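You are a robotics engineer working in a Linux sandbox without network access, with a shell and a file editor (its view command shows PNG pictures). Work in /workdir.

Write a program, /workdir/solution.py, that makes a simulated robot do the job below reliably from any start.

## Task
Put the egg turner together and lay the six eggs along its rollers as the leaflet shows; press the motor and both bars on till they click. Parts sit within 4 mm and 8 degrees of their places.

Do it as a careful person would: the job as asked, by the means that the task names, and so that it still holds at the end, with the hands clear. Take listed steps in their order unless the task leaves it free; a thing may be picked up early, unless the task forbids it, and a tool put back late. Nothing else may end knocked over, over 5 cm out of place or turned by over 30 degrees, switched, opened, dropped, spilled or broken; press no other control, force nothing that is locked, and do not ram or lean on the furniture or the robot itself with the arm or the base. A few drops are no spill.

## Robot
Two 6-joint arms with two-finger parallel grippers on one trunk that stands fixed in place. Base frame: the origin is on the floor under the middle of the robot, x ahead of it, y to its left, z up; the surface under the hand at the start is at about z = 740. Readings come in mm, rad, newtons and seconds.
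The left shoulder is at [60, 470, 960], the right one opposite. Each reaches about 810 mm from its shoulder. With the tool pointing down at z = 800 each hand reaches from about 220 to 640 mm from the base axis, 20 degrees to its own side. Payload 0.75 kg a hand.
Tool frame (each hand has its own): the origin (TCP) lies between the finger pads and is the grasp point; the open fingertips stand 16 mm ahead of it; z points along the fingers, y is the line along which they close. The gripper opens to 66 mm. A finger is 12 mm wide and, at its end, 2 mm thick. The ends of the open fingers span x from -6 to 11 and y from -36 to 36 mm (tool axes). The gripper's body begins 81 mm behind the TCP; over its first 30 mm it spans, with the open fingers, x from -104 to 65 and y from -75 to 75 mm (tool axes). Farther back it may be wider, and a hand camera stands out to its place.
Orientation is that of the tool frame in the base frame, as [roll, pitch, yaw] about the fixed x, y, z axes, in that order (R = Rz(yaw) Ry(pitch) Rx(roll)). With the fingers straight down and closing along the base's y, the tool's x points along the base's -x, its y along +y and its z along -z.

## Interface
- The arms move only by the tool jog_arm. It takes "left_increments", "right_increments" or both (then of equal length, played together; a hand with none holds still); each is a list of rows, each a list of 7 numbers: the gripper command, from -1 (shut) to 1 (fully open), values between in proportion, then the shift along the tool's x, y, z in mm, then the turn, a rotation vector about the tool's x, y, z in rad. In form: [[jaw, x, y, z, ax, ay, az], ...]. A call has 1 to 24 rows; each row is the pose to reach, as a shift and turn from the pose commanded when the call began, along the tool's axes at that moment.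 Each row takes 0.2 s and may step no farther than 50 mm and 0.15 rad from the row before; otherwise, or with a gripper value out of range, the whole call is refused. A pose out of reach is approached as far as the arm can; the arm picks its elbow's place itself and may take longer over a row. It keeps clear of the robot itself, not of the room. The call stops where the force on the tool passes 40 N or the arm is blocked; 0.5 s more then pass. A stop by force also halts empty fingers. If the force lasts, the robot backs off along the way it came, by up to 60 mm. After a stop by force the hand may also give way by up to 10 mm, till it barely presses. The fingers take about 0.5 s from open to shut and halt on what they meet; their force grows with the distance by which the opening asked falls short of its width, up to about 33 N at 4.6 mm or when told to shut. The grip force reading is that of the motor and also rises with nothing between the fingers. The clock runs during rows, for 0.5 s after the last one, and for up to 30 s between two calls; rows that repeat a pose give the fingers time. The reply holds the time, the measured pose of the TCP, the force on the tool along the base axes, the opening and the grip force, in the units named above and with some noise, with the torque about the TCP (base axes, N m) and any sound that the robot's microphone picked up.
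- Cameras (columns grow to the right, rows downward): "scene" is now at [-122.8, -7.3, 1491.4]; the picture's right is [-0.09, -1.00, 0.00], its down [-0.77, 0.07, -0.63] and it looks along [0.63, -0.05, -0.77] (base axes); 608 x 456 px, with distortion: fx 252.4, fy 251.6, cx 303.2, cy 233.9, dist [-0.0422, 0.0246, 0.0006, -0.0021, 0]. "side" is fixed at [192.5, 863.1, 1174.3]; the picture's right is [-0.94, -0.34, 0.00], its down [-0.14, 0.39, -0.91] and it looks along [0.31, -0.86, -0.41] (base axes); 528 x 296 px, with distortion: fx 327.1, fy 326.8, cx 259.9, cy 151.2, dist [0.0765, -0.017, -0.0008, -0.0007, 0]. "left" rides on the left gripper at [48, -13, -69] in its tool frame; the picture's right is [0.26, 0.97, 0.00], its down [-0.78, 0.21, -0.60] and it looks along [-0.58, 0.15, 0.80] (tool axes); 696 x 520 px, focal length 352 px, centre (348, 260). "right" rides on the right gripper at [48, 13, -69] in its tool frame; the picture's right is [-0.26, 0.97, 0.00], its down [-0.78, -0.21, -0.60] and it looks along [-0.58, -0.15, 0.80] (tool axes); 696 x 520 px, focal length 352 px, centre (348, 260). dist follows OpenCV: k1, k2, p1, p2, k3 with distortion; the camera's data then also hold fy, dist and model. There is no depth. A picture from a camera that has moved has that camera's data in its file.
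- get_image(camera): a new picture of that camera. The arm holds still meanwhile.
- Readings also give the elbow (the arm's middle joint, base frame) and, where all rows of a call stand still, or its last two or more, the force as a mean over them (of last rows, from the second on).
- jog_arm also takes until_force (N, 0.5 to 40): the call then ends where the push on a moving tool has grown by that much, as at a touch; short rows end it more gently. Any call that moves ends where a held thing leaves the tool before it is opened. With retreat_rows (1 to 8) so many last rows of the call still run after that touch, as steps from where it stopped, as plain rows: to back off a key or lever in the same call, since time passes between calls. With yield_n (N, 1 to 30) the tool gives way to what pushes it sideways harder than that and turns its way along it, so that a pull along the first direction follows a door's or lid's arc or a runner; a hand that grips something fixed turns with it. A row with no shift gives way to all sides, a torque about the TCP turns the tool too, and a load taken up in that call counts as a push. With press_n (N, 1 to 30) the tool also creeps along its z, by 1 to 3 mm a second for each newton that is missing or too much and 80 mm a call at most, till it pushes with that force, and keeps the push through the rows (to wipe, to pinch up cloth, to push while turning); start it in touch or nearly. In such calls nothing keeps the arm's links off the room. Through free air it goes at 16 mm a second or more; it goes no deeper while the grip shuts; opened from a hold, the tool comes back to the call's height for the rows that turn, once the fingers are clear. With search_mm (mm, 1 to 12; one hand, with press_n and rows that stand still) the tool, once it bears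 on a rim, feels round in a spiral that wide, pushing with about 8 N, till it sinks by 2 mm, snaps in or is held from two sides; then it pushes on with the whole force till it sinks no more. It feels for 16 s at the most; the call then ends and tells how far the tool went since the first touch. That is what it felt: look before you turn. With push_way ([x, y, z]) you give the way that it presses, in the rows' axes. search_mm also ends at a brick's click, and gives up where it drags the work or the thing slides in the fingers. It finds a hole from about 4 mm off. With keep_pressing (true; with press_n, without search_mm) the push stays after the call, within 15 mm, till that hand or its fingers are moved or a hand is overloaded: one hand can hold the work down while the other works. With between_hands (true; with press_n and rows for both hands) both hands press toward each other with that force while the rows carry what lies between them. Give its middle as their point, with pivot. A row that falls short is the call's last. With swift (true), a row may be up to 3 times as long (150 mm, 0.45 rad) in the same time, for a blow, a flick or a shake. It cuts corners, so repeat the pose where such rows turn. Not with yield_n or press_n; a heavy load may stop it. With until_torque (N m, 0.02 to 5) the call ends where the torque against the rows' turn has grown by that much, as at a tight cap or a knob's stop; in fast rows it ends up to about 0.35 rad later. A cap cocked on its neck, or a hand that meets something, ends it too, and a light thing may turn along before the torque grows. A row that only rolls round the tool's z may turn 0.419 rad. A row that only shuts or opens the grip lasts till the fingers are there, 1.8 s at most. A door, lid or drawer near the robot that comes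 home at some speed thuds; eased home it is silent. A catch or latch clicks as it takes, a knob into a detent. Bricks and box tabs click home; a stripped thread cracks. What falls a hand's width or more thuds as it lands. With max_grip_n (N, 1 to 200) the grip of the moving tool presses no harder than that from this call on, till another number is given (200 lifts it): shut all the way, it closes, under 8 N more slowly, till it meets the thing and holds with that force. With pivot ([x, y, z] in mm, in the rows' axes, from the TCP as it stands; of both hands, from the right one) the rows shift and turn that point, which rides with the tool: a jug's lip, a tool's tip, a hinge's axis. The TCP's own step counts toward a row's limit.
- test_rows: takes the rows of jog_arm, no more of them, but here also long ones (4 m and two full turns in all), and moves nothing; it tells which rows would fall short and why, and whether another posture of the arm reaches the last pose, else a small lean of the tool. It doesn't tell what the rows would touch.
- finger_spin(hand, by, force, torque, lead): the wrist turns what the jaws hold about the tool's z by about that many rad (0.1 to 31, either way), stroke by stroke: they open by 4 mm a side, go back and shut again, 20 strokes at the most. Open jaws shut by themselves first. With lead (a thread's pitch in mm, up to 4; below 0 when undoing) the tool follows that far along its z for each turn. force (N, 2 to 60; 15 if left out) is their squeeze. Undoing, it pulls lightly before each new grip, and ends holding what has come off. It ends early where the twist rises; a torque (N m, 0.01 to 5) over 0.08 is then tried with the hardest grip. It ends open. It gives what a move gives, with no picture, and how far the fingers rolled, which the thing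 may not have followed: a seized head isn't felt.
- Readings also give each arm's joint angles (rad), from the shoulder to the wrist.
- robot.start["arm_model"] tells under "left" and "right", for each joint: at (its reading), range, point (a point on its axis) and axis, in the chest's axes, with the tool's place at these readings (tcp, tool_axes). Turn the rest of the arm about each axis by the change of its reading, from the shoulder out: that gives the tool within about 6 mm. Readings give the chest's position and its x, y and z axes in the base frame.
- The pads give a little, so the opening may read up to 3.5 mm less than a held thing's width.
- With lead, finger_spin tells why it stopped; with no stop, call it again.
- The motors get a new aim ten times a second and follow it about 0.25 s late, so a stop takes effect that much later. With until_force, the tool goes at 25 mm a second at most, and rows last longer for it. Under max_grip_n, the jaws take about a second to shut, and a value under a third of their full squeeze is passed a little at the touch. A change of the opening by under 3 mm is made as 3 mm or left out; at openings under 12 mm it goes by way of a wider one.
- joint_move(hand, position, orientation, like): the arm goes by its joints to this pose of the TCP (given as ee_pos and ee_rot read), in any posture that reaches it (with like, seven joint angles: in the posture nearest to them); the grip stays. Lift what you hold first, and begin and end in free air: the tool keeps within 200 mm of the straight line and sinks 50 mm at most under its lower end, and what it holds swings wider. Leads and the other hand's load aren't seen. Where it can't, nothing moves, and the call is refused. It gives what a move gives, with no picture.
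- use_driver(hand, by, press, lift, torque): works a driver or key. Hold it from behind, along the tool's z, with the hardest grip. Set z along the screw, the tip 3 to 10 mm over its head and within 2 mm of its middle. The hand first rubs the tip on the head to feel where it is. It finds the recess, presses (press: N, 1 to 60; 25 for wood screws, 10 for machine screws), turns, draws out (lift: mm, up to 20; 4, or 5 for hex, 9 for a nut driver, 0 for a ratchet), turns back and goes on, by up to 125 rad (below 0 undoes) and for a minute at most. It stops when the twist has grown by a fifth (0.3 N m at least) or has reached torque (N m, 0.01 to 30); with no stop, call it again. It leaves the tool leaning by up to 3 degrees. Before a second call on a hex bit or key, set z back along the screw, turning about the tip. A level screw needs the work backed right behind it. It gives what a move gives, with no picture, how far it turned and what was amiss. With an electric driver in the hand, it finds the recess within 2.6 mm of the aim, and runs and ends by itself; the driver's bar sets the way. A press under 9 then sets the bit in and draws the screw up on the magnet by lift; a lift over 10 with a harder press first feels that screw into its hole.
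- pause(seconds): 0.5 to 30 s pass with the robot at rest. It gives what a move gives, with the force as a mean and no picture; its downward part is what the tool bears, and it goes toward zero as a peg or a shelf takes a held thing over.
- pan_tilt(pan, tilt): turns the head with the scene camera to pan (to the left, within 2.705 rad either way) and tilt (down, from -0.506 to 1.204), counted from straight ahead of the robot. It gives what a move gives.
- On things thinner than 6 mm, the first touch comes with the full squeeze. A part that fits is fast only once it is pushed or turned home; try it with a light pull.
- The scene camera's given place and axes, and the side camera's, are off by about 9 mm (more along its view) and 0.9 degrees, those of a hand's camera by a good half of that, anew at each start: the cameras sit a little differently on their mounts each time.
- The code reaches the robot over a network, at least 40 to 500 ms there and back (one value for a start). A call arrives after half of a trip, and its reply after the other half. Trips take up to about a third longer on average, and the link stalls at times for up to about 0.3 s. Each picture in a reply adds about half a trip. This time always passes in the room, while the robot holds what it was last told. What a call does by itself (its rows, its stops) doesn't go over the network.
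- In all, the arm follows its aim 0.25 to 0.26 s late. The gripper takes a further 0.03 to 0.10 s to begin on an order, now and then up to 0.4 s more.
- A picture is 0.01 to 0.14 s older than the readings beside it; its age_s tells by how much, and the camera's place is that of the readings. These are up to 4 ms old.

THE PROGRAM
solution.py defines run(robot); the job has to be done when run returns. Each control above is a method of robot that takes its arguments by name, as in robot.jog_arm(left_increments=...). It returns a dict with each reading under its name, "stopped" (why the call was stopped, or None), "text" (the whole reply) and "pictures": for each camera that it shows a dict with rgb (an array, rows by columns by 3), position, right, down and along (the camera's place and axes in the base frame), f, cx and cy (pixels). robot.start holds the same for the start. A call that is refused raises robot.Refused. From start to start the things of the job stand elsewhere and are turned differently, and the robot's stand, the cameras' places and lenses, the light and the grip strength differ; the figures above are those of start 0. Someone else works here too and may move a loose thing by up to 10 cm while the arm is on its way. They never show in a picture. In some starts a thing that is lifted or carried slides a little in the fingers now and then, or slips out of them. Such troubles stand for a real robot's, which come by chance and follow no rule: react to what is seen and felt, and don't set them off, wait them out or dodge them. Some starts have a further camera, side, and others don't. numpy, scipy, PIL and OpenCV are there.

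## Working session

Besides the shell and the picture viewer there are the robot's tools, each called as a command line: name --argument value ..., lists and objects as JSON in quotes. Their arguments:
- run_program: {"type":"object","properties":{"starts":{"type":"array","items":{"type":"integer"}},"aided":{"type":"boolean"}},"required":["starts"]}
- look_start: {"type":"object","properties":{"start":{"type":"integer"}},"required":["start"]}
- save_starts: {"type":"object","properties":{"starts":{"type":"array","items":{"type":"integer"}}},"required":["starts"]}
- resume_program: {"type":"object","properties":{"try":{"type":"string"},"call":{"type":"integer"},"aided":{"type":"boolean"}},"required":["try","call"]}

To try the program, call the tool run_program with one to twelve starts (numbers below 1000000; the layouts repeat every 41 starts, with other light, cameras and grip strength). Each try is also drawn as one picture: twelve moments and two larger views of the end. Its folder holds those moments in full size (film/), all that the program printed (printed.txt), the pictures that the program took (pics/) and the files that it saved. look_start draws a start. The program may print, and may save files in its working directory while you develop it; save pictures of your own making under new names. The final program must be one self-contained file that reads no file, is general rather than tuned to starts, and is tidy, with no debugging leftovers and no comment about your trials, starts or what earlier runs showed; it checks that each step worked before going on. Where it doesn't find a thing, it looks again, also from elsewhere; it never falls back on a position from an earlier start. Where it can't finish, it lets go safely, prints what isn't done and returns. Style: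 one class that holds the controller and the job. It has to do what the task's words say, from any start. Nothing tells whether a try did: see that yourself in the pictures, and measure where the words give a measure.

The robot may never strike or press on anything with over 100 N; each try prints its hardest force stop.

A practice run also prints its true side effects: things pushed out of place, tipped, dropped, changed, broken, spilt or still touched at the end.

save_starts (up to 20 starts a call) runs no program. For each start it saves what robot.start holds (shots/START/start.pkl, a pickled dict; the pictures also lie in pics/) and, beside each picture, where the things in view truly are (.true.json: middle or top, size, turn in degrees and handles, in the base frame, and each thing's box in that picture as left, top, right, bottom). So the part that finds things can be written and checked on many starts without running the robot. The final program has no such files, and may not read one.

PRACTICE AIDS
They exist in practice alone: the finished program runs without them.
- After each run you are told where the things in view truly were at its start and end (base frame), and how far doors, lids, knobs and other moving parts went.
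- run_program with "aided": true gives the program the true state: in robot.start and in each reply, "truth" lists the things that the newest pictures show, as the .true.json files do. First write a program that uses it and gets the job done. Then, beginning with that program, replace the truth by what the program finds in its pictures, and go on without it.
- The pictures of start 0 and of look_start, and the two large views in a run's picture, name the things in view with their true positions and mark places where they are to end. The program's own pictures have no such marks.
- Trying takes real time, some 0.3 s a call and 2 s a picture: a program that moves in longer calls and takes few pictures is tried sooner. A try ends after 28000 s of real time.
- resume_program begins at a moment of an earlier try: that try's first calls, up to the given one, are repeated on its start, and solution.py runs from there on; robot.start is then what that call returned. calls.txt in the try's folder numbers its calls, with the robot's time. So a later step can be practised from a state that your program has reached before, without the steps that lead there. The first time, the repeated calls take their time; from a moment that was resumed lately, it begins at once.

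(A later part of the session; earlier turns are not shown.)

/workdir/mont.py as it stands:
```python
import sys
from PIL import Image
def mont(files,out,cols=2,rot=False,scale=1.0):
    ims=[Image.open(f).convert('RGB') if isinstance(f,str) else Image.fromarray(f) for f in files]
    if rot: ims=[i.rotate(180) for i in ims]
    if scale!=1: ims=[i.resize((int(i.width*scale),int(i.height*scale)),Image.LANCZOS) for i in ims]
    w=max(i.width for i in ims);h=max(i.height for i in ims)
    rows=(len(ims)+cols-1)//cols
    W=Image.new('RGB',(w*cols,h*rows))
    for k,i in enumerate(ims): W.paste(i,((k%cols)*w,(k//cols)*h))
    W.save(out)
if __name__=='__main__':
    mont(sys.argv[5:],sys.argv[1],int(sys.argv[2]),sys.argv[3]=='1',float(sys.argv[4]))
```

View /workdir/v/a.png

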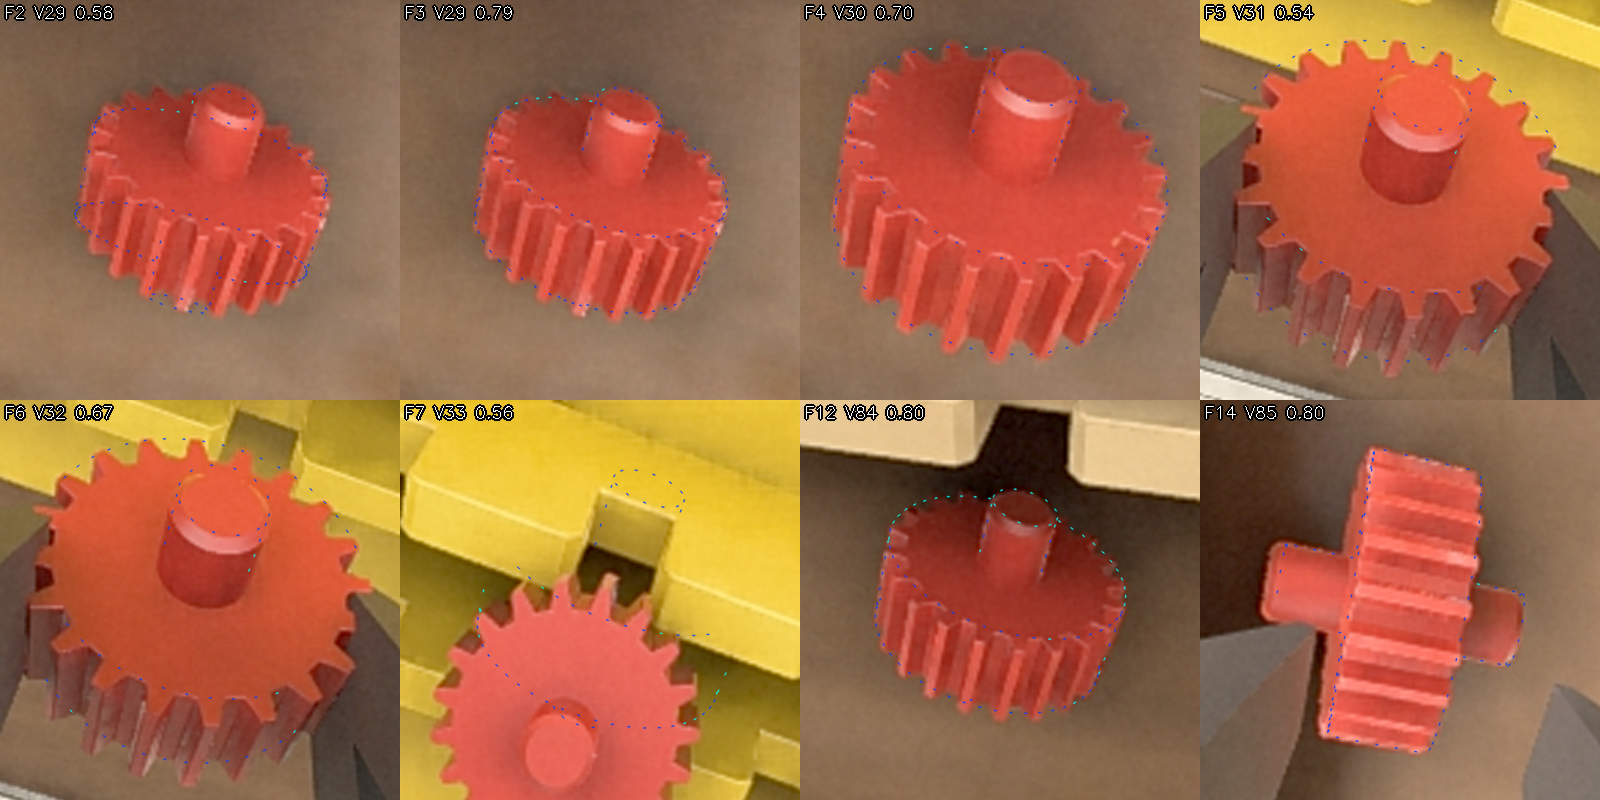

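```bash
cd /workdir; cat src/b_shape.py src/c_vision.py src/e_colour.py
```

```text
# ---------------------------------------------------------------- shapes made of convex pieces

MOST_FACES = 16


def convex(corners, step=2.5):
    """A convex piece: its face planes, and points along its edges with the two faces that meet there."""
    corners = np.asarray(corners, float)
    hull = ConvexHull(corners)
    edges = []
    for a, (face, others) in enumerate(zip(hull.simplices, hull.neighbors)):
        for k, b in enumerate(others):
            normals = hull.equations[[a, b], :3]
            if a < b and normals[0] @ normals[1] < 0.97:
                start, end = corners[np.sort(np.delete(face, k))]
                count = max(1, int(np.linalg.norm(end - start) / step + 0.37))
                edges += [(start + (end - start) * (i + 0.5) / count, unit(end - start), *normals) for i in range(count)]
    return Record(corners=[corners], planes=[np.unique(hull.equations.round(5), axis=0)],
                  edges=np.array(edges), rims=np.zeros((0, 2, 3)), walls=np.zeros((0, 9)))


def box(xs, ys, zs):
    return convex(list(product(xs, ys, zs)))


def circle(at, place, radius, step=2.0):
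    angles = np.linspace(0, 2 * np.pi, max(12, int(2 * np.pi * radius / step + 0.37)), endpoint=False)
    out = np.c_[0 * angles, np.cos(angles), np.sin(angles)]
    return np.stack([apply(at, out * radius + X * place), np.cross(X, out) @ at[:3, :3].T], 1)


def lathe(profile, at=np.eye(4), rims=(), smooth=False, step=2.0):
    """A body of revolution about the x axis of at. Profile and extra rims are (x, radius) pairs."""
    profile = np.array(profile, float)
    around = np.linspace(0, 2 * np.pi, MOST_FACES - 2, endpoint=False)
    out = np.c_[0 * around, np.cos(around), np.sin(around)]
    piece = Record(corners=[], planes=[], edges=np.zeros((0, 4, 3)), walls=[])
    for (x0, r0), (x1, r1) in zip(profile, profile[1:]):
        if x1 > x0:
            piece.corners.append(apply(at, np.r_[out * r0 + X * x0, out * r1 + X * x1]))
            piece.planes.append(np.unique(ConvexHull(piece.corners[-1]).equations.round(4), axis=0))
            count = max(1, int(np.hypot(x1 - x0, r1 - r0) / step + 0.37))
            for share in (np.arange(count) + 0.5) / count:
                middle = apply(at, X * (x0 + (x1 - x0) * share))
                piece.walls.append([*middle, *at[:3, 0], r0 + (r1 - r0) * share, (r1 - r0) / (x1 - x0), 0])
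    rings = [circle(at, *rim) for rim in [*rims, *([] if smooth else profile)]]
    piece.rims, piece.walls = np.concatenate([np.zeros((0, 2, 3)), *rings]), np.array(piece.walls)
    return piece


def upright(x, y, z=0):
    return pose((x, y, z), along(Z, -X))


def solids_of(corners, planes):
    faces = np.tile([0.0, 0, 0, -1e3], (len(planes), max(map(len, planes)), 1))
    for slot, own in zip(faces, planes):
        slot[:len(own)] = own
    middles = np.array([(c.min(0) + c.max(0)) / 2 for c in corners])
    radii = np.array([np.linalg.norm(c - m, axis=1).max() for c, m in zip(corners, middles)])
    return Record(faces=faces, middles=middles, radii=radii)


def shape(*pieces, marks=()):
    """Join pieces; edges that a neighbouring piece continues flush are no edges of the whole."""
    corners = [c for piece in pieces for c in piece.corners]
    solids = solids_of(corners, [p for piece in pieces for p in piece.planes])
    edges = np.concatenate([piece.edges for piece in pieces])
    if len(edges):
        at, first, second = edges[:, 0], edges[:, 2], edges[:, 3]
        one, other, both = (distance(solids, at + 0.3 * unit(way)) < 0
                            for way in (first - second, second - first, first + second))
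        edges = edges[((one == other) & ~both) | ((one != other) & both)]
    lines = np.concatenate([edges[:, :2], *[piece.rims for piece in pieces], *marks])
    return Record(solids=solids, lines=lines, walls=np.concatenate([piece.walls for piece in pieces]),
                  corners=np.concatenate(corners), hulls=corners)


def distance(solids, points, beyond=30.0):
    """How far each point lies outside the solids (never overestimated, capped at beyond)."""
    gaps = np.linalg.norm(points[:, None] - solids.middles, axis=2) - solids.radii
    point, solid = np.nonzero(gaps < beyond)
    faces = solids.faces[solid]
    out = np.full(len(points), beyond)
    depth = (np.einsum("nmk,nk->nm", faces[..., :3], points[point]) + faces[..., 3]).max(1)
    np.minimum.at(out, point, np.maximum(depth, gaps[point, solid]))
    return out


def hidden(solids, eye, points, skin=0.25):
    """Which points have a solid between them and the eye."""
    rays, to_middle = unit(points - eye), solids.middles - eye
    aside = (to_middle ** 2).sum(1) - (rays @ to_middle.T) ** 2
    point, solid = np.nonzero(aside < solids.radii ** 2)
    faces = solids.faces[solid]
    at_eye = (solids.faces[..., :3] @ eye + solids.faces[..., 3])[solid] + skin
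    at_point = np.einsum("nmk,nk->nm", faces[..., :3], points[point]) + faces[..., 3] + skin
    cross = at_point / (at_point - at_eye + 1e-9)
    enter = np.where(at_point > 0, np.where(at_eye > 0, 2, cross), 0).max(1)
    leave = np.where((at_point <= 0) & (at_eye > 0), cross, 1).min(1)
    out = np.zeros(len(points), bool)
    out[point[enter < leave]] = True
    return out


def outline(model, eye):
    """Points and directions of all the lines that a shape shows to an eye, hidden ones included."""
    middle, axis, radius, slope = model.walls[:, :3], model.walls[:, 3:6], model.walls[:, 6:7], model.walls[:, 7:8]
    ahead = ((eye - middle) * axis).sum(1, keepdims=True)
    toward = eye - middle - ahead * axis
    cos = (radius + slope * ahead) / (np.linalg.norm(toward, axis=1, keepdims=True) + 1e-9)
    grazed = np.abs(cos[:, 0]) < 1
    toward, sin = unit(toward), np.sqrt(1 - np.minimum(cos ** 2, 1))
    lines = [model.lines]
    for side in (-1, 1):
        out = cos * toward + side * sin * np.cross(axis, toward)
        points = middle + radius * out
        lines.append(np.stack([points, unit(np.cross(out - slope * axis, points - eye))], 1)[grazed])
    lines = np.concatenate(lines)
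    return lines[:, 0], lines[:, 1]


# ---------------------------------------------------------------- fitting shapes to pictures

FOCAL, CENTRE, SIZE = 352.0, np.array([348.0, 260.0]), (696, 520)


def pixels(points):
    return points[..., :2] / np.maximum(points[..., 2:], 1.0) * FOCAL + CENTRE


def sample(image, spots):
    spots = np.ascontiguousarray(spots, np.float32)
    flat = spots if spots.ndim == 3 else spots[:, None]
    values = cv2.remap(image, flat, None, cv2.INTER_LINEAR, borderMode=cv2.BORDER_REPLICATE)
    return values if spots.ndim == 3 else values[:, 0]


def slopes(image, blur):
    image = cv2.GaussianBlur(image, (0, 0), blur)
    return cv2.Sobel(image, cv2.CV_32F, 1, 0, scale=1 / 8), cv2.Sobel(image, cv2.CV_32F, 0, 1, scale=1 / 8)


@lru_cache(maxsize=6)
def view_slopes(view, colour):
    """The slopes of a picture, or of one colour's map in it."""
    if colour:
        return slopes(colour_map(view, colour) * 100, 1.2)
    return slopes(np.sqrt(view.rgb.astype(np.float32) + 10) * 16, 0.8)


def rimmed(mask):
    return np.pad(mask[2:-2, 2:-2], 2, constant_values=1)


def silhouette(model, seen, grow=0):
    """The mask of a shape whose pose in the camera's axes is seen."""
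    mask = np.zeros(SIZE[::-1], np.uint8)
    for hull in model.hulls:
        points = apply(seen, hull)
        front, back = points[points[:, 2] > 2], points[points[:, 2] <= 2]
        if len(front):
            share = (front[:, None, 2:] - 2) / (front[:, None, 2:] - back[:, 2:])
            cut = (front[:, None] + share * (back - front[:, None])).reshape(-1, 3)
            polygon = cv2.convexHull(pixels(np.r_[front, cut]).astype(np.float32))
            cv2.fillConvexPoly(mask, np.round(polygon * 8).astype(np.int32), 1, shift=3)
    return cv2.dilate(mask, np.ones((2 * grow + 1,) * 2, np.uint8)) if grow else mask


def contour(model, at, view, others=(), most=900):
    """The visible line points of a shape: in its own axes, in pixels, and their normals in the picture."""
    seen = inverse(view.camera) @ at
    eye = inverse(seen)[:3, 3]
    points, ways = outline(model, eye)
    ahead = apply(seen, points)
    spots = pixels(ahead)
    ways = pixels(ahead + 0.1 * ways @ seen[:3, :3].T) - spots
    column, row = np.clip(spots.round().astype(int), 0, np.array(SIZE) - 1).T
    index = np.nonzero((ahead[:, 2] > 10) & (view.blocked[row, column] == 0)
                       & (np.linalg.norm(ways, axis=1) * ahead[:, 2] > 0.02 * FOCAL))[0]
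    index = index[::len(index) // (2 * most) + 1]
    index = index[~hidden(model.solids, eye, points[index])]
    for other, other_at in others:
        index = index[~hidden(other.solids, apply(inverse(other_at), view.camera[:3, 3]),
                              apply(inverse(other_at) @ at, points[index]), skin=-0.5)]
    return Record(index=index, points=points[index], spots=spots[index], depth=ahead[index, 2],
                  normals=unit(ways[index])[:, ::-1] * [1, -1], eye=eye, seen=seen)


def outward(model, line):
    """+1 or -1 where a line point lies on the silhouette and its normal points out or in, else 0."""
    aside = 0.9 * line.normals @ line.seen[:2, :3]
    hits = [hidden(model.solids, line.eye, line.eye + 4 * (line.points + side * aside - line.eye), 0) for side in (-1, 1)]
    return hits[0].astype(int) - hits[1]


def edge_profiles(view, line, reach, colour, signs):
    """Edge strength along each normal, and where its peaks lie."""
    steps = np.arange(-reach - 1, reach + 2)
    path = line.spots[:, None] + line.normals[:, None] * steps[:, None]
    beside = line.normals[:, None, ::-1] * [1, -1]
    across = 0
    for shift in (-1.5, 0, 1.5):
        dx, dy = (sample(s, path + shift * beside).reshape(*path.shape[:2], -1) for s in view_slopes(view, colour))
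        across = across + (dx * line.normals[:, None, :1] + dy * line.normals[:, None, 1:]) / 3
    strength = np.maximum(-signs[:, None] * across[..., 0], 0) if colour else np.linalg.norm(across, axis=2)
    before, middle, after = strength[:, :-2], strength[:, 1:-1], strength[:, 2:]
    peak = (middle >= before) & (middle > after) & (middle > 1.2) & (sample(view.blocked, path[:, 1:-1]) == 0)
    where = steps[1:-1] + 0.5 * (before - after) / np.minimum(before - 2 * middle + after, -1e-6)
    return np.where(peak, where, 0), np.where(peak, np.minimum(middle / 8, 1), 0)


def matches(where, strength, expected, spread):
    """Softly assign each line point to the edges near its expected offset."""
    odds = strength * np.exp(-0.5 * ((where - expected[:, None]) / spread) ** 2)
    total = odds.sum(1)
    return (odds * where).sum(1) / (total + 1e-9), total / (total + 0.25)


def fit(model, at, views, loose, reaches=(12, 5, 3), others=(), colour=None, axes=np.eye(3), prior=None):
    """Move a shape onto its edges in pictures. Loose says how far (mm, rad) it may be from prior along axes.

    With a colour, only the silhouette in that colour's map counts. The result holds the pose, the share of the
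    visible lines that found an edge (score) and lie right on it (sharp), their number, and what they tell of the pose.
    """
    prior = at if prior is None else prior
    turn = np.kron(np.eye(2), axes)
    stiffness = turn @ np.diag(1 / np.square(loose)) @ turn.T
    result = Record(at=at, score=0.0, sharp=0.0, count=0, information=np.zeros((6, 6)))
    for reach in reaches:
        lines = []
        for view in views:
            line = contour(model, at, view, others, 900 // len(views))
            signs = outward(model, line) if colour and len(line.index) else np.ones(len(line.index))
            keep = signs != 0
            if keep.sum() >= 8:
                line = Record(points=line.points[keep], spots=line.spots[keep], normals=line.normals[keep])
                profiles = edge_profiles(view, line, reach, colour, signs[keep])
                lines.append((line.points, line.spots, line.normals, np.tile(view.camera, (keep.sum(), 1, 1)), *profiles))
        if not lines:
            return result
        points, spots, normals, cameras, where, strength = map(np.concatenate, zip(*lines))
        for spread in np.geomspace(reach / 1.6, max(reach / 4, 0.8), 6):
            world = apply(at, points)
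            ahead = np.einsum("nij,ni->nj", cameras[:, :3, :3], world - cameras[:, :3, 3])
            now = ((pixels(ahead) - spots) * normals).sum(1)
            target, weight = matches(where, strength, now, spread)
            push = np.c_[normals, -(normals * ahead[:, :2]).sum(1) / ahead[:, 2]] * FOCAL / ahead[:, 2:]
            push = np.einsum("nij,nj->ni", cameras[:, :3, :3], push)
            rates = np.c_[push, np.cross(world - at[:3, 3], push)]
            information = rates.T @ (rates * weight[:, None]) / (4 + spread ** 2)
            pull = rates.T @ (weight * (target - now)) / (4 + spread ** 2)
            at = nudged(at, np.linalg.solve(information + stiffness, 1.3 * pull + stiffness @ offset(at, prior)))
        miss, strong = np.abs(where - now[:, None]), np.minimum(strength / 0.3, 1)
        result = Record(at=at, score=(strong * (miss < 1.3)).max(1).mean(), count=len(miss), information=information,
                        sharp=(strong * np.exp(-2 * miss ** 2)).max(1).mean())
    return result


# ---------------------------------------------------------------- colour maps (0 to 1)

def ramp(value, low, high):
    return np.clip((value - low) / (high - low), 0, 1)


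# Colours go by the logarithms of brightness, red over green and blue over green, each compared with the table's.
BROWN = np.array([4.3, 0.32, -0.36], np.float32)
COLOURS = {
    "finger": lambda light, red, blue: np.exp(-(np.exp(light + np.maximum(np.maximum(red + 0.32, blue - 0.36), 0)) / 0.79) ** 2),
    "yellow": lambda light, red, blue: ramp(blue, -0.27, -0.55) * ramp(red, 0.28, 0.12) * ramp(red, -0.53, -0.42),
    "red": lambda light, red, blue: ramp(red, 0.3, 0.58) * ramp(blue, -0.3, -0.1),
    "green": lambda light, red, blue: ramp(red, -0.39, -0.51) * ramp(blue, 0.34, 0.24),
    "blue": lambda light, red, blue: ramp(blue - red, 0.76, 0.93) * ramp(blue, 0.39, 0.51),
    "white": lambda light, red, blue: ramp(blue - red, 0.28, 0.45) * ramp(blue - red, 0.9, 0.75) * ramp(light, 0, 0.45),
    "black": lambda light, red, blue: ramp(blue - red, 0.2, 0.4) * ramp(blue - red, 0.9, 0.75),
    "shell": lambda light, red, blue: ramp(red - blue, 0.04, 0.17) * ramp(red, 0.45, 0.3) * ramp(red, -0.04, 0.04)
    * ramp(light, -0.1, 0.25),
    "wood": lambda light, red, blue: ramp(light, 0.2, 0.5) * ramp(blue, 0.14, 0.04) * ramp(blue, -0.55, -0.35)
    * ramp(red, 0.04, -0.04) * ramp(red, -0.4, -0.25),
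}


def shades(view):
    red, green, blue = cv2.split(cv2.GaussianBlur(view.rgb.astype(np.float32), (0, 0), 0.8) + 4)
    return np.log(np.dstack([green, red / green, blue / green]))


def table_colour(view):
    """The shades of the bare table: the darker part of all that is brown, seen steeply and in front of the robot."""
    spots = np.mgrid[4:SIZE[0]:8, 4:SIZE[1]:8].reshape(2, -1).T
    ground = on_plane(view, spots, TABLE)
    found = shades(view)[spots[:, 1], spots[:, 0]]
    found = found[(view.blocked[spots[:, 1], spots[:, 0]] == 0) & (np.abs(ground[:, 0] - 480) < 240)
                  & (unit(view.camera[:3, 3] - ground)[:, 2] > 0.55)
                  & (np.abs(found[:, 1] - 0.33) < 0.17) & (np.abs(found[:, 2] + 0.36) < 0.2)]
    if len(found) < 30:
        return view.table
    return np.median(found[found[:, 0] <= np.percentile(found[:, 0], 30) + 0.4], 0)


@lru_cache(maxsize=16)
def colour_map(view, name):
    return COLOURS[name](*cv2.split(shades(view) - view.table))


def blobs(view, name, least):
    """Pixel lists of the patches of a colour, largest first."""
    mask = ((colour_map(view, name) > 0.5) & (view.blocked == 0)).astype(np.uint8)
    count, labels, stats, _ = cv2.connectedComponentsWithStats(mask)
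    order = [k for k in np.argsort(-stats[:, 4]) if k and stats[k, 4] >= least]
    return [np.argwhere(labels == k)[:, ::-1].astype(float) for k in order]


def on_plane(view, spots, height):
    rays = np.concatenate([(spots - CENTRE) / FOCAL, np.ones_like(spots[..., :1])], -1) @ view.camera[:3, :3].T
    return view.camera[:3, 3] + rays * (height - view.camera[2, 3]) / np.minimum(rays[..., 2:], -0.05)
```

```bash
cd /workdir; cat src/g_ground.py
```

```text
# ---------------------------------------------------------------- the table seen from above

CORNER, EXTENT = np.array([120.0, -950.0]), (800, 1900)
CELL = 2.0
CELLS = np.mgrid[:EXTENT[0]:CELL, :EXTENT[1]:CELL].transpose(1, 2, 0) + CORNER
DECK = np.array([177.5, 838.0])  # the front edge and top of the robot's own deck, as the arms keep clear of it


def footprint(model, at, size=CELLS.shape[:2], corner=CORNER):
    mask = np.zeros(size, np.uint8)
    for hull in model.hulls:
        polygon = cv2.convexHull(((apply(at, hull)[:, :2] - corner) / CELL)[:, ::-1].astype(np.float32))
        cv2.fillConvexPoly(mask, np.round(polygon * 8).astype(np.int32), 1, shift=3)
    return mask


def disc(radius):
    return cv2.getStructuringElement(cv2.MORPH_ELLIPSE if radius < 12 else cv2.MORPH_RECT, (2 * radius + 1,) * 2)


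def mosaic(views, colour, height):
    """How much each place on a level plane shows a colour, in the views that look down on it most steeply."""
    places = np.dstack([CELLS, np.full(CELLS.shape[:2], height)]).astype(np.float32)
    total, weights = 0, 0.004
    for view in views:
        ahead = apply(inverse(view.camera).astype(np.float32), places)
        spots = pixels(ahead)
        steep = (view.camera[2, 3] - height) / np.linalg.norm(ahead, axis=2)
        weight = (sample(view.blocked, spots) == 0) * steep ** 8
        total, weights = total + weight * sample(colour_map(view, colour), spots), weights + weight
    return (total / weights).astype(np.float32)


def tall_things(views, beyond):
    """The height of what stands at the back of the table: the leaning leaflet and the basket."""
    heights = np.zeros(CELLS.shape[:2], np.float32)
    for colour, blur, slope, top, bulge in (("white", 1, 1.9, 330, 0), ("wood", 3, 100, 135, 2)):
        mask = ((cv2.GaussianBlur(mosaic(views, colour, TABLE), (0, 0), blur) > 0.5 / blur ** 0.7)
                & (CELLS[..., 0] > beyond)).astype(np.uint8)
        closed = cv2.morphologyEx(mask, cv2.MORPH_CLOSE, disc(2))
        outlines = cv2.findContours(closed, cv2.RETR_EXTERNAL, cv2.CHAIN_APPROX_SIMPLE)[0]
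        solid = cv2.morphologyEx(cv2.drawContours(mask * 0, outlines, -1, 1, -1), cv2.MORPH_OPEN, disc(12))
        for outer in cv2.findContours(solid, cv2.RETR_EXTERNAL, cv2.CHAIN_APPROX_SIMPLE)[0]:
            if cv2.contourArea(outer) > 2500:
                body = cv2.dilate(cv2.fillConvexPoly(mask * 0, cv2.convexHull(outer), 1), disc(bulge))
                heights = np.maximum(heights, np.minimum(body.cumsum(0) * CELL * slope, top) * body.any(0))
    return heights.astype(np.float32)


def top_of(model, at):
    """The upper side of a shape on a millimetre grid: (slices, heights) for each of its pieces."""
    back = inverse(at)
    for hull, faces in zip(model.hulls, model.solids.faces):
        corners = apply(at, hull)[:, :2] - CORNER
        low, high = np.maximum(corners.min(0).astype(int), 0), np.minimum(corners.max(0).astype(int) + 2, EXTENT)
        if (high > low).all():
            faces = faces[faces[:, 3] > -999] @ back
            places = np.mgrid[low[0]:high[0], low[1]:high[1]].transpose(1, 2, 0) + CORNER
            rises = np.where(np.abs(faces[:, 2]) < 1e-4, 1e-4, faces[:, 2])
            levels = -(places @ faces[:, :2].T + faces[:, 3] - 0.05) / rises
            top, bottom = levels[..., rises > 0].min(2), levels[..., rises < 0].max(2)
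            yield np.s_[low[0]:high[0], low[1]:high[1]], np.where(top >= bottom, top, 0)


def ground_of(tall, things, *without):
    """The height of everything on the table; what is above it can be reached straight down."""
    heights = np.full(EXTENT, TABLE, np.float32)
    for thing in (thing for thing in things if thing not in without):
        if thing.drawn is None or thing.drawn[0] is not thing.at:
            thing.drawn = thing.at, list(top_of(thing.kind.model, thing.at))
        for cells, top in thing.drawn[1]:
            heights[cells] = np.maximum(heights[cells], top)
    return Record(tall=tall, heights=heights, grown={})


def under(ground, places, margin):
    """The highest ground within a margin of each place, or within three times that for tall things, which overhang."""
    if margin not in ground.grown:
        tall = cv2.dilate(ground.tall, disc(round(3 * margin / CELL))) + np.float32(TABLE)
        ground.grown[margin] = np.maximum(cv2.dilate(ground.heights, disc(margin)),
                                          cv2.resize(tall, EXTENT[::-1], interpolation=cv2.INTER_NEAREST))
    cells = np.clip((places[..., :2] - CORNER + 0.5).astype(int), 0, np.array(EXTENT) - 1)
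    return ground.grown[margin][cells[..., 0], cells[..., 1]]


def spread_out(poses, points):
    return points @ poses[:, :3, :3].transpose(0, 2, 1) + poses[:, None, :3, 3]


def lift(ground, poses, points, margin, air=0.0, deck=(0, 0)):
    """How far each pose must rise for its points to pass by air over all within margin of them, and over the deck."""
    places = spread_out(poses, points)
    tops = np.maximum(under(ground, places, margin) + air, (places[..., 0] < deck[0]) * deck[1])
    return (tops - places[..., 2]).max(1)


# ---------------------------------------------------------------- finding things

SURE, LIKELY = 0.36, 0.12  # how well colour and edges together must bear out a find


def thing_of(own, at):
    return Record(kind=own, at=at, drawn=None, seat=None, pressed=False, tried=np.zeros(len(own.grasps)))


def best_views(views, own, at, most=3):
    """The views that show the most of a thing, and the most steeply."""
    points = apply(at, own.model.corners[::max(1, len(own.model.corners) // 60)])

    def worth(view):
        ahead = apply(inverse(view.camera), points)
        free = (sample(view.blocked, pixels(ahead)) == 0) & (ahead[:, 2] > 10)
        return free.mean() ** 2 * unit(view.camera[:3, 3] - at[:3, 3])[2] ** 3

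    ranked = sorted(((worth(view), k) for k, view in enumerate(views)), reverse=True)
    return [views[k] for value, k in ranked if value > 0.25 * ranked[0][0] and views[k].arm is views[ranked[0][1]].arm][:most]


def near(things, own, at):
    """The shapes and poses of the things that may hide parts of this one."""
    size = np.linalg.norm(own.model.corners, axis=1).max()
    return [(other.kind.model, other.at) for other in things
            if distance(other.kind.model.solids, apply(inverse(other.at), at[None, :3, 3]), size + 30)[0] < size + 25]


def merit(own, result):
    """A fit's score, less what it loses for sinking into the table or for showing too little."""
    sunk = TABLE - 6 - apply(result.at, own.model.corners)[:, 2].min()
    return result.score * min(1, result.count / 20) - max(sunk, 0) / 25


def identify(own, guesses, views, others):
    """Fit a part from each of several guessed poses, and keep the best."""
    loose = (8, 8, 5, 0.02, 0.04, 0.3)
    scale = min(350 / np.linalg.norm(views[0].camera[:3, 3] - guesses[0][:3, 3]), 2.5)
    results = []
    for guess in guesses:
        axes = along(guess[:3, 0] * [1, 1, 0] + 1e-6 * X)
        rough = fit(own.model, guess, views[:1], loose, (int(9 * scale), int(4 * scale)), others, own.colour, axes)
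        for start, reaches in ((rough.at, (4, 3)), (guess, (int(6 * scale), 4, 3))):
            results.append((fit(own.model, start, views[:1], loose, reaches, others, axes=axes, prior=guess), guess, axes))
    results.sort(key=lambda entry: -merit(own, entry[0]))
    loose = (10, 10, 7, 0.03, 0.06, 0.4)
    finer = []
    for result, guess, axes in results[:5]:
        finer.append(fit(own.model, result.at, views, loose, (6, 3, 3), others, axes=axes, prior=guess))
        finer[-1].score = (merit(own, finer[-1]) + merit(own, result)) / 2
    return max(finer, key=lambda result: result.score)


def refit(own, at, views, others, slack, turns, axes=np.eye(3)):
    """Fit a thing that lies within about slack mm, and turns rad about the axes, of a pose."""
    away = np.linalg.norm(views[-1].camera[:3, 3] - apply(at, own.middle))
    reach = int(np.clip(1.5 * np.max(slack) * FOCAL / away, 6, 30))
    loose = (*np.broadcast_to(slack, 3), *turns)
    rough = fit(own.model, at, views[-1:], loose, (reach, reach // 2), others, own.colour, axes)
    tries = ((at, (reach, reach // 2 + 1, 4, 3)), (at, (5, 3, 3)), (rough.at, (6, 3, 3)))
    return max((fit(own.model, start, views, loose, reaches, others, axes=axes, prior=at) for start, reaches in tries),
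               key=lambda result: result.score)


def refit_part(own, at, views, others, slack):
    level = along(at[:3, 0] * [1, 1, 0] + 1e-6 * X)
    standing = abs(at[2, 0]) > 0.95
    return refit(own, at, views, others, slack, (own.lean if standing else 0.01, own.lean, 0.15), level)


def settled(own, at):
    """The pose with the tilt of the most alike of the ways in which a part rests."""
    rest = min(own.rests, key=lambda rest: abs(np.arcsin(rest[2, 0]) - np.arcsin(np.clip(at[2, 0], -1, 1))))
    return pose(at[:3, 3], along(at[:3, 0] * [1, 1, 0] + 1e-6 * X) @ rest[:3, :3])


def true_axis(own, at, views, others):
    """One picture does not tell how an egg is pitched, but each gives a plane that holds its axis."""
    planes = 0.003 * (np.eye(3) - np.outer(at[:3, 0], at[:3, 0]))
    for view in views:
        seen = refit(own, at, [view], others, 4, (0.01, 0.2, 0.2), upturned(own, at)[:3, :3])
        if seen.score > 0.7 and seen.count > 25:
            normal = unit(np.cross(seen.at[:3, 3] - view.camera[:3, 3], seen.at[:3, 0]))
            planes = planes + np.outer(normal, normal)
    axis = np.linalg.eigh(planes)[1][:, 0]
    return pose(at[:3, 3], along(axis * np.sign(axis @ at[:3, 0])))


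def pointed(at, views, others):
    """Of an egg's pose and that pose turned end for end, the one that its outlines follow closely."""
    def sharpness(guess):
        results = [fit(EGG.model, guess, [view], (4, 4, 4, 0.001, 0.01, 0.01), (8, 4, 3, 3), others,
                       axes=upturned(EGG, guess)[:3, :3]) for view in views]
        return sum(result.sharp * result.count for result in results)

    return upturned(EGG, max((at, at @ HALF_TURN), key=sharpness))


def fills(own, at, view, alike):
    """Whether a part's colour shows within its outline at a pose, and nowhere just outside it but on parts alike."""
    seen = inverse(view.camera) @ at
    scale, inside = FOCAL / max(seen[2, 3], 40), silhouette(own.model, seen)
    coloured = (colour_map(view, own.colour) > 0.5) & (view.blocked == 0)
    for other in alike:
        coloured &= silhouette(own.model, inverse(view.camera) @ other, int(3 * scale)) == 0
    away = cv2.distanceTransform(1 - inside, cv2.DIST_L2, 3) / scale
    return ((coloured & (inside > 0)).sum() > 0.1 * inside.sum()
            and (coloured & (away > 1) & (away < 10)).sum() < 13 * scale ** 2)


def shows_ends(own, at, view):
    half, top = own.model.corners[:, 1:].max(0)
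    return not sample(view.blocked, pixels(apply(inverse(view.camera) @ at, np.array([(0, half, top), (0, -half, top)])))).any()


def slid_along(own, at, view):
    """How far a bar lies from a pose along its length, where its colour plainly ends elsewhere."""
    half_width, half, top = own.model.corners.max(0)
    places, shifts = np.arange(-half - 30, half + 30, 0.5), np.arange(-25, 25.1, 0.5)
    lines = np.array([[(x * half_width, y, z) for y in places] for x in (-0.7, 0.7) for z in (0, top)])
    ahead = apply(inverse(view.camera) @ at, lines)
    spots = pixels(ahead)
    shown = ((sample(view.blocked, spots) == 0) & (ahead[..., 2] > 10)).all(0)
    coloured = sample(colour_map(view, own.colour), spots).reshape(2, 2, -1).min(1).max(0)
    votes = (2 * coloured - 1) * shown * np.linalg.norm(np.gradient(spots[1], axis=0), axis=1)
    gains = (np.abs(places - shifts[:, None]) < half) @ votes - 9 * (shifts != 0) - 0.2 * np.abs(shifts)
    return shifts[gains.argmax()] if gains.max() > 0 else 0


def lying(own):
    """All the ways in which a part may lie, with its middle over the origin."""
    yaws = np.radians(np.arange(0, 360, own.yaw_step))
    poses = [pose(axes=spin(Z * yaw)) @ rest for rest in own.rests
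             for yaw in (yaws[:1] if own.round and abs(rest[2, 0]) > 0.99 else
                         yaws[yaws < np.pi] if own.flip is not None and abs(rest[2, 0]) < 0.01 else yaws)]
    return [shifted(at, apply(at, own.middle) * [-1, -1, 0] + Z * TABLE) for at in poses]


def search(own, wanted, views, things, allowed, least=SURE):
    """Find up to wanted parts of a kind: by their outline in the mosaic of their colour, then by their edges."""
    poses = lying(own)
    heights = [apply(at, own.middle)[2] for at in poses]
    mosaics = {height: mosaic(views, own.colour, height + 3) for height in set(np.round(heights))}
    half = int(np.linalg.norm(own.model.corners, axis=1).max() / CELL) + 8
    taken = sum((footprint(thing.kind.model, thing.at) for thing in things if thing.kind.seats), np.zeros(allowed.shape)) > 0
    scores = []
    for at, height in zip(poses, np.round(heights)):
        inside = footprint(own.model, at, (2 * half + 1,) * 2, -half * CELL)
        ring = cv2.dilate(inside, disc(5)) - cv2.dilate(inside, disc(1))
        score = cv2.filter2D(mosaics[height] * ~taken, -1, inside / inside.sum() - ring / ring.sum())
        scores.append(np.clip(score * 250, 0, 255).astype(np.uint8))
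    scores = np.array(scores)
    peaks, found = scores.max(0) * allowed, {}
    for _ in range(wanted + 9):
        row, column = np.unravel_index(peaks.argmax(), peaks.shape)
        if sum(worth > SURE for worth in found.values()) == wanted or peaks[row, column] < 250 * least:
            break
        low = np.maximum([row - 5, column - 5], 0)
        window = scores[:, low[0]:row + 6, low[1]:column + 6]
        tops = window.max((1, 2))
        guesses = [shifted(poses[k], [*CELLS[tuple(low + np.unravel_index(window[k].argmax(), window[k].shape))], 0])
                   for k in np.argsort(-tops.astype(int))[:8 if half > 40 else 28] if tops[k] > 0.6 * tops.max()]
        seeing = best_views(views, own, guesses[0])
        result = identify(own, guesses, seeing, near([*things, *found], own, guesses[0])) if seeing else None
        at = guesses[0]
        if result and result.score ** 2 * peaks[row, column] > 250 * least:
            ray = seeing[0].camera[:3, 3] - result.at[:3, 3]
            sunk = max(TABLE - apply(result.at, own.body.corners)[:, 2].min(), 0) if own.seats else 0
            at = upturned(own, shifted(result.at, ray * sunk / ray[2]))
            found[thing_of(own, at)] = result.score ** 2 * peaks[row, column] / 250
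        peaks[cv2.dilate(footprint(own.model, at), disc(7)) > 0] = 0
    return sorted(found, key=found.get, reverse=True)[:wanted]
```

```bash
cd /workdir; cat devhook.py; cat dv.py | head -40; ls runs | wc -l; ls runs/036_start20 runs/033_start3 | head -30
```

```text
# ---- dev hook
import re, os, pickle, time, traceback, copy, resource
np.set_printoptions(precision=1, suppress=True, linewidth=200)
cv2.setNumThreads(1)
_ALL = {k.name: k for k in (*KINDS, FRAME_KIND, HOLDERS_KIND)}
_L = dict(calls=0, views=[], fits=[], t=0, log=open('log.txt', 'w'), depth=0)
def _log(*a): print('  ' * _L['depth'] + ' '.join(map(str, a)), file=_L['log'], flush=True)
class _Robot:
    def __init__(s, r): s.r = r; s.start = r.start; s.Refused = r.Refused
    def __getattr__(s, n):
        f = getattr(s.r, n)
        def g(**k):
            _L['calls'] += 1
            rep = f(**k); _L['t'] = rep.get('t', _L['t']); _L['truth'] = rep.get('truth') or _L.get('truth')
            if n != 'get_image':
                h = 'left' if 'left_increments' in k or k.get('hand') == 'left' else 'right'
                lines = [l for l in rep['text'].split('\n') if not re.match(r'(t:|(left|right)(_| joints allow)|chest|head|stopped)', l)]
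                _log('#%d' % _L['calls'], n, h[0], len(k.get(h + '_increments', ())), 'F', np.array(rep.get(h + '_mean force', rep[h + '_ft_force'])), 'w', rep[h + '_grip_width'], rep[h + '_grasp_force'], (rep['stopped'] or '')[:110], ' | '.join(lines)[:200])
            return rep
        return g
def _things(e): return [dict(kind=t.kind.name, **{k: copy.deepcopy(v) for k, v in vars(t).items() if k not in ('kind', 'drawn')}) for t in e.things]
def _dump(e, name):
    st = {k: v for k, v in vars(e).items() if k not in ('robot', 'things', 'arms') and not callable(v)}
    st['tall'] = st['tall'].astype(np.float16)
    import gzip
    pickle.dump(dict(st=st, things=_things(e), arms={a.hand: {k: v for k, v in vars(a).items() if k != 'held'} for a in e.arms}, calls=_L['calls']), gzip.open(name, 'wb', 1))
def _restore(e, name):
    import gzip
    d = pickle.load((gzip.open if open(name, 'rb').read(2) == b'\x1f\x8b' else open)(name, 'rb')); vars(e).update(d['st']); _L['calls'] = d['calls']; e.tall = e.tall.astype(np.float32)
    e.things = []
    for t in d['things']:
        n = thing_of(_ALL[t['kind']], t['at']); vars(n).update({k: v for k, v in t.items() if k != 'kind' and not (k == 'tried' and len(v) != len(n.tried))}); e.things.append(n)
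    for a in e.arms: vars(a).update(d['arms'][a.hand])
def _short(x):
    if isinstance(x, np.ndarray) and x.shape == (4, 4): return '<%s t%d>' % (x[:3, 3], np.degrees(np.arccos(np.clip(-x[2, 2], -1, 1))))
    if isinstance(x, np.ndarray): return str(x) if x.size < 8 else 'arr'
    if isinstance(x, Record):
        if hasattr(x, 'grasp'): return 'move(%s %s %s g%d c%.1f pick%.1f o%.0f place%.1f l%.1f)' % (x.arm.hand, _short(x.thing), x.goal[:3, 3], x.grasp, x.cost, x.pick.cost, x.pick.opening, x.place.cost, x.place.lift) + (' seat%s' % x.seat)
        if hasattr(x, 'hand'): return x.hand
        if hasattr(x, 'kind'): return '%s%s' % (x.kind.name, x.at[:3, 3])
        if hasattr(x, 'rgb'): return 'V%d' % x.n
        if hasattr(x, 'name'): return x.name
        if hasattr(x, 'tool'): return 'way(%s c%.1f o%.0f l%.1f)' % (_short(x.tool), x.cost, x.opening, x.lift)
        return 'rec'
    if isinstance(x, (list, tuple)): return '[' + ','.join(map(_short, x)) + ']'
    return '%.2f' % x if isinstance(x, float) else str(x)
def _trace(name):
    f = getattr(EggTurner, name)
    def g(s, *a, **k):
        _log(name, *map(_short, a), '(t=%.0f)' % _L['t'] if _L['depth'] < 2 else '')
        _L['depth'] += 1
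        try:
            r = f(s, *a, **k)
            if name in ('glide', 'travel'): d = offset(a[1], s.tool(a[0])); _log('miss', d[:3], d[3:] * 1000)
            elif r is not None: _log('->', _short(r))
            return r
        except Trouble as t:
            _log('!!', t); raise
        except ValueError:
            _log('!! VALUE', traceback.format_exc()); raise
        finally: _L['depth'] -= 1
    setattr(EggTurner, name, g)
for _n, _f in list(vars(EggTurner).items()):
    if callable(_f) and not isinstance(_f, staticmethod) and _n not in ('__init__', 'take_readings', 'tool', 'play', 'follow', 'ground', 'bulk', 'others', 'look', 'vantage', 'solve_arms', 'calibrate_mount', 'park', 'rise', 'set_frame', 'swing', 'go', 'parts', 'undone', 'filled', 'clicked', 'check_grip', 'free_hands', 'draw_up', 'take_aim', 'way_down', 'ways_down', 'work', 'advance', 'resting', 'above', 'correct', 'allowed', 'attempt', 'next_step', 'size_up', 'see_around', 'backed_off') and not _n.startswith('_'): _trace(_n)
_att = EggTurner.attempt
def _att2(s, step, *a):
    r = _att(s, step, *a)
    if r is not None: _log('!! STEP', type(r).__name__, str(r)[:200], ''.join(traceback.format_exception(r))[-900:] if not isinstance(r, Trouble) else '')
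    return r
EggTurner.attempt = _att2
_look = EggTurner.look
def _look2(s, a):
    v = _look(s, a); v.n = len(_L['views'])
    os.makedirs('views', exist_ok=True); cv2.imwrite('views/%d.png' % v.n, v.rgb)
    _L['views'].append(dict(hand=a.hand, camera=v.camera, mount=a.mount, opening=a.opening, things=_things(s), read=v.read, call=_L['calls'], held=a.held and a.held.thing.kind.name, table=a.table, truth=_L.get('truth')))
    _log('look V%d' % v.n); return v
EggTurner.look = _look2
_refit = refit
def refit(own, at, views, others, *a, **k):
    r = _refit(own, at, views, others, *a, **k); d = offset(at, r.at)
    names = {id(x.model): n for n, x in _ALL.items()}
    _L['fits'].append(dict(kind=own.name, start=at, at=r.at, views=[v.n for v in views], score=r.score, count=r.count, args=a, others=[(names[id(m)], p) for m, p in others]))
    _log('refit F%d' % (len(_L['fits']) - 1), own.name, 'V%d' % views[-1].n, 's%.2f n%d' % (r.score, r.count), d[:3], np.degrees(d[3:])); return r
_axis = true_axis
def true_axis(own, at, views, others):
    r = _axis(own, at, views, others); _log('AXIS', r[:3, 3], 'down %.0f -> %.0f' % tuple(-np.degrees(np.arcsin([at[2, 0], r[2, 0]]))), 'yaw %.0f' % np.degrees(np.arctan2(r[1, 0], r[0, 0])), _tr(own, r)); return r
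_pointed = pointed
def pointed(at, views, others):
    r = _pointed(at, views, others)
    if r[:3, 0] @ at[:3, 0] < 0: _log('TURNED ROUND')
    return r
def _tr(own, at):
    key = {'egg': 'pullet', 'wide bar': 'wide', 'narrow bar': 'narrow'}.get(own.name, own.name)
    ts = [t for t in _L.get('truth') or [] if key in t['name']]
    if not ts: return ''
    t = min(ts, key=lambda t: np.linalg.norm(t['centre'] - at[:3, 3]))
    h = t['foot_top_z'][1] - t['foot_top_z'][0]; c = abs(np.cos(np.radians(t['tilt']))); s = np.sqrt(1 - c * c)
    p = np.linspace(0, min(s, .7), 300); H = 39.4 * (c + np.sqrt(np.maximum(s * s - p * p, 0))) + 53 * p
    return 'TRUE %s yaw %d tilt %d' % ([int(x) for x in t['centre']], t['yaw'], t['tilt']) + (' pitch %.0f' % np.degrees(np.arcsin(p[np.argmin(abs(H[:np.argmax(H) + 1] - h))])) if own is EGG else '')
_see = EggTurner.see_part
def _see2(s, thing, views, slack):
    r = _see(s, thing, views, slack); _log('SEEN', r, _short(thing), 'x', thing.at[:3, 0].round(2).tolist(), 'seat', thing.seat, _tr(thing.kind, thing.at)); return r
EggTurner.see_part = _see2
_plan = plan
_fe = fetch_early
def fetch_early(*a):
    _dump(_L['e'], 'state%d.pkl' % _L['calls']); t0 = time.process_time(); m = _fe(*a)
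    if m: _log('PLAN at call', _L['calls'], 'EARLY', _short(m), '%.1fs' % (time.process_time() - t0))
    return m
def plan(own, things, *a):
    t0 = time.process_time()
    m = _plan(own, things, *a); _log('PLAN at call', _L['calls'], own.name, _short(m), '%.1fs' % (time.process_time() - t0)); return m
_sa = EggTurner.solve_arms
def _sa2(s, sg):
    r = _sa(s, sg)
    if len(sg) > 10: _log('SOLVE', len(sg), r[0][:3, 3], r[1][:3, 3], [(a.zero * 1000, a.base) for a in s.arms], 'res', np.median([np.linalg.norm(x.weight @ offset(r[x.target], pose_for(x.arm, x.read) @ x.arm.mount @ x.at)) for x in sg]).round(1))
    return r
EggTurner.solve_arms = _sa2
_fp = EggTurner.find_parts
def _fp2(s, views):
    _fp(s, views)
    for t in s.things[2:]:
        if t.seat is None: _log('FOUND', _short(t), 'x', t.at[:3, 0].round(2).tolist(), _tr(t.kind, t.at))
EggTurner.find_parts = _fp2
_bo = EggTurner.backed_off
def _bo2(s, arm, at):
    r = _bo(s, arm, at)
    if r[2, 3] > at[2, 3] + 1: _log('BACKED', _short(at), _short(r))
    return r
EggTurner.backed_off = _bo2
_sl = slid_along
def slid_along(own, at, view):
    r = _sl(own, at, view)
    if r: _log('SLID', own.name, r, 'V%d' % view.n)
    return r
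def run(robot):
    e = _L['e'] = EggTurner(_Robot(robot)); t0 = time.process_time()
    try:
        if os.path.exists('/workdir/resume.txt'):
            _restore(e, open('/workdir/resume.txt').read().strip())
        e.work()
    except Exception:
        _log(traceback.format_exc()); print(traceback.format_exc()[-250:])
    finally:
        print('calls', _L['calls'], 'views', len(_L['views']), 't', _L['t'], 'cpu %.0f' % (time.process_time() - t0), 'MB', resource.getrusage(resource.RUSAGE_SELF).ru_maxrss // 1024)
        pickle.dump(dict(views=_L['views'], fits=_L['fits'], things=_things(e)), open('data.pkl', 'wb'))
import pickle,numpy as np,cv2,time
from lib import *
from mont import mont
np.set_printoptions(precision=2,suppress=True,linewidth=170)
def draw(view,items,s=1.0,gamma=.7,crop=None,others=()):
    im=cv2.resize((255*(view.rgb/255.)**gamma).astype(np.uint8),None,fx=s,fy=s,interpolation=cv2.INTER_CUBIC)
    allu=[]
    for m,at in items:
        l=contour(m,at,view,others,most=100000);u=(l.spots+.5)*s-.5;t=l.normals[:,::-1]*[1,-1];allu.append(u)
        for a,b in zip(u,t): cv2.line(im,tuple(np.round((a-b*1.2)*16).astype(int).tolist()),tuple(np.round((a+b*1.2)*16).astype(int).tolist()),(0,60,255) if im[int(a[1]),int(a[0])].sum()>250 else (0,255,255),1,cv2.LINE_AA,4)
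    if crop:
        u=np.concatenate(allu); c=((u.min(0)+u.max(0))/2).astype(int) if len(u) else np.array([348*s,260*s],int)
        x=int(np.clip(c[0]-crop//2,0,im.shape[1]-crop));y=int(np.clip(c[1]-crop//2,0,im.shape[0]-crop));im=im[y:y+crop,x:x+crop]
    return np.ascontiguousarray(im)
def label(im,t): cv2.putText(im,str(t),(4,18),0,.55,(0,0,0),3);cv2.putText(im,str(t),(4,18),0,.55,(255,255,255),1);return im
def ba(make,g,free,obs,reach,its=3,prior=1.,loose=(30,30,30,.3,.3,.3),verbose=True):
    """obs: list of dict(view, at, key, pre=fn(g) optional, make optional). Observations with the same key share a pose correction (in camera axes)."""
    keys=sorted({o['key'] for o in obs});n=len(free)+6*len(keys);M=[]
    cache={}
    def mod(o,k):
        kk=(o.get('arg'),k)
        if kk not in cache:
            gg=g if k is None else {**g,k:g[k]+1e-2}
            cache[kk]=make(gg,o['arg']) if 'arg' in o else make(gg)
        return cache[kk]
    for o in obs:
        v=o['view'];m=mod(o,None);l=contour(m,o['at'],v,o.get('others',()),most=2000)
        if len(l.index)<8: continue
        w,s=edge_profiles(v,l,reach);ah=apply(l.seen,l.points);J=[]
        P0=outline(m,l.eye)[0]
        for k in free:
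            P=outline(mod(o,k),l.eye)[0]
            if len(P)!=len(P0): J.append(np.zeros(len(ah)));continue
            d=P[l.index]-l.points; d[np.linalg.norm(d,axis=1)>1.5]=0
            J.append(((pixels(apply(l.seen,l.points+d))-l.spots)*l.normals).sum(1)/1e-2)
        push=np.c_[l.normals,-(l.normals*ah[:,:2]).sum(1)/ah[:,2]]*FOCAL/ah[:,2:]
        J=np.c_[np.array(J).T.reshape(len(ah),-1),push,np.cross(ah-[0,0,100],push)]
        M.append((np.r_[np.arange(len(free)),len(free)+6*keys.index(o['key'])+np.arange(6)].astype(int),J,w,s,o))
    x=np.zeros(n);K=np.diag(np.r_[np.full(len(free),prior),np.tile(1/np.square(loose),len(keys))])
    for sp in np.geomspace(reach/1.6,max(reach/4,.8),8):
80
runs/033_start3:
calls.txt
data.pkl
film
film.png
log.txt
printed.txt
solution.py
state102.pkl
state131.pkl
state159.pkl
state189.pkl
state292.pkl
state333.pkl
state360.pkl
state381.pkl
state410.pkl
state439.pkl
state475.pkl
state500.pkl
state559.pkl
state611.pkl
state62.pkl
state659.pkl
state691.pkl
state724.pkl
state75.pkl
state771.pkl
state801.pkl
state830.pkl
```

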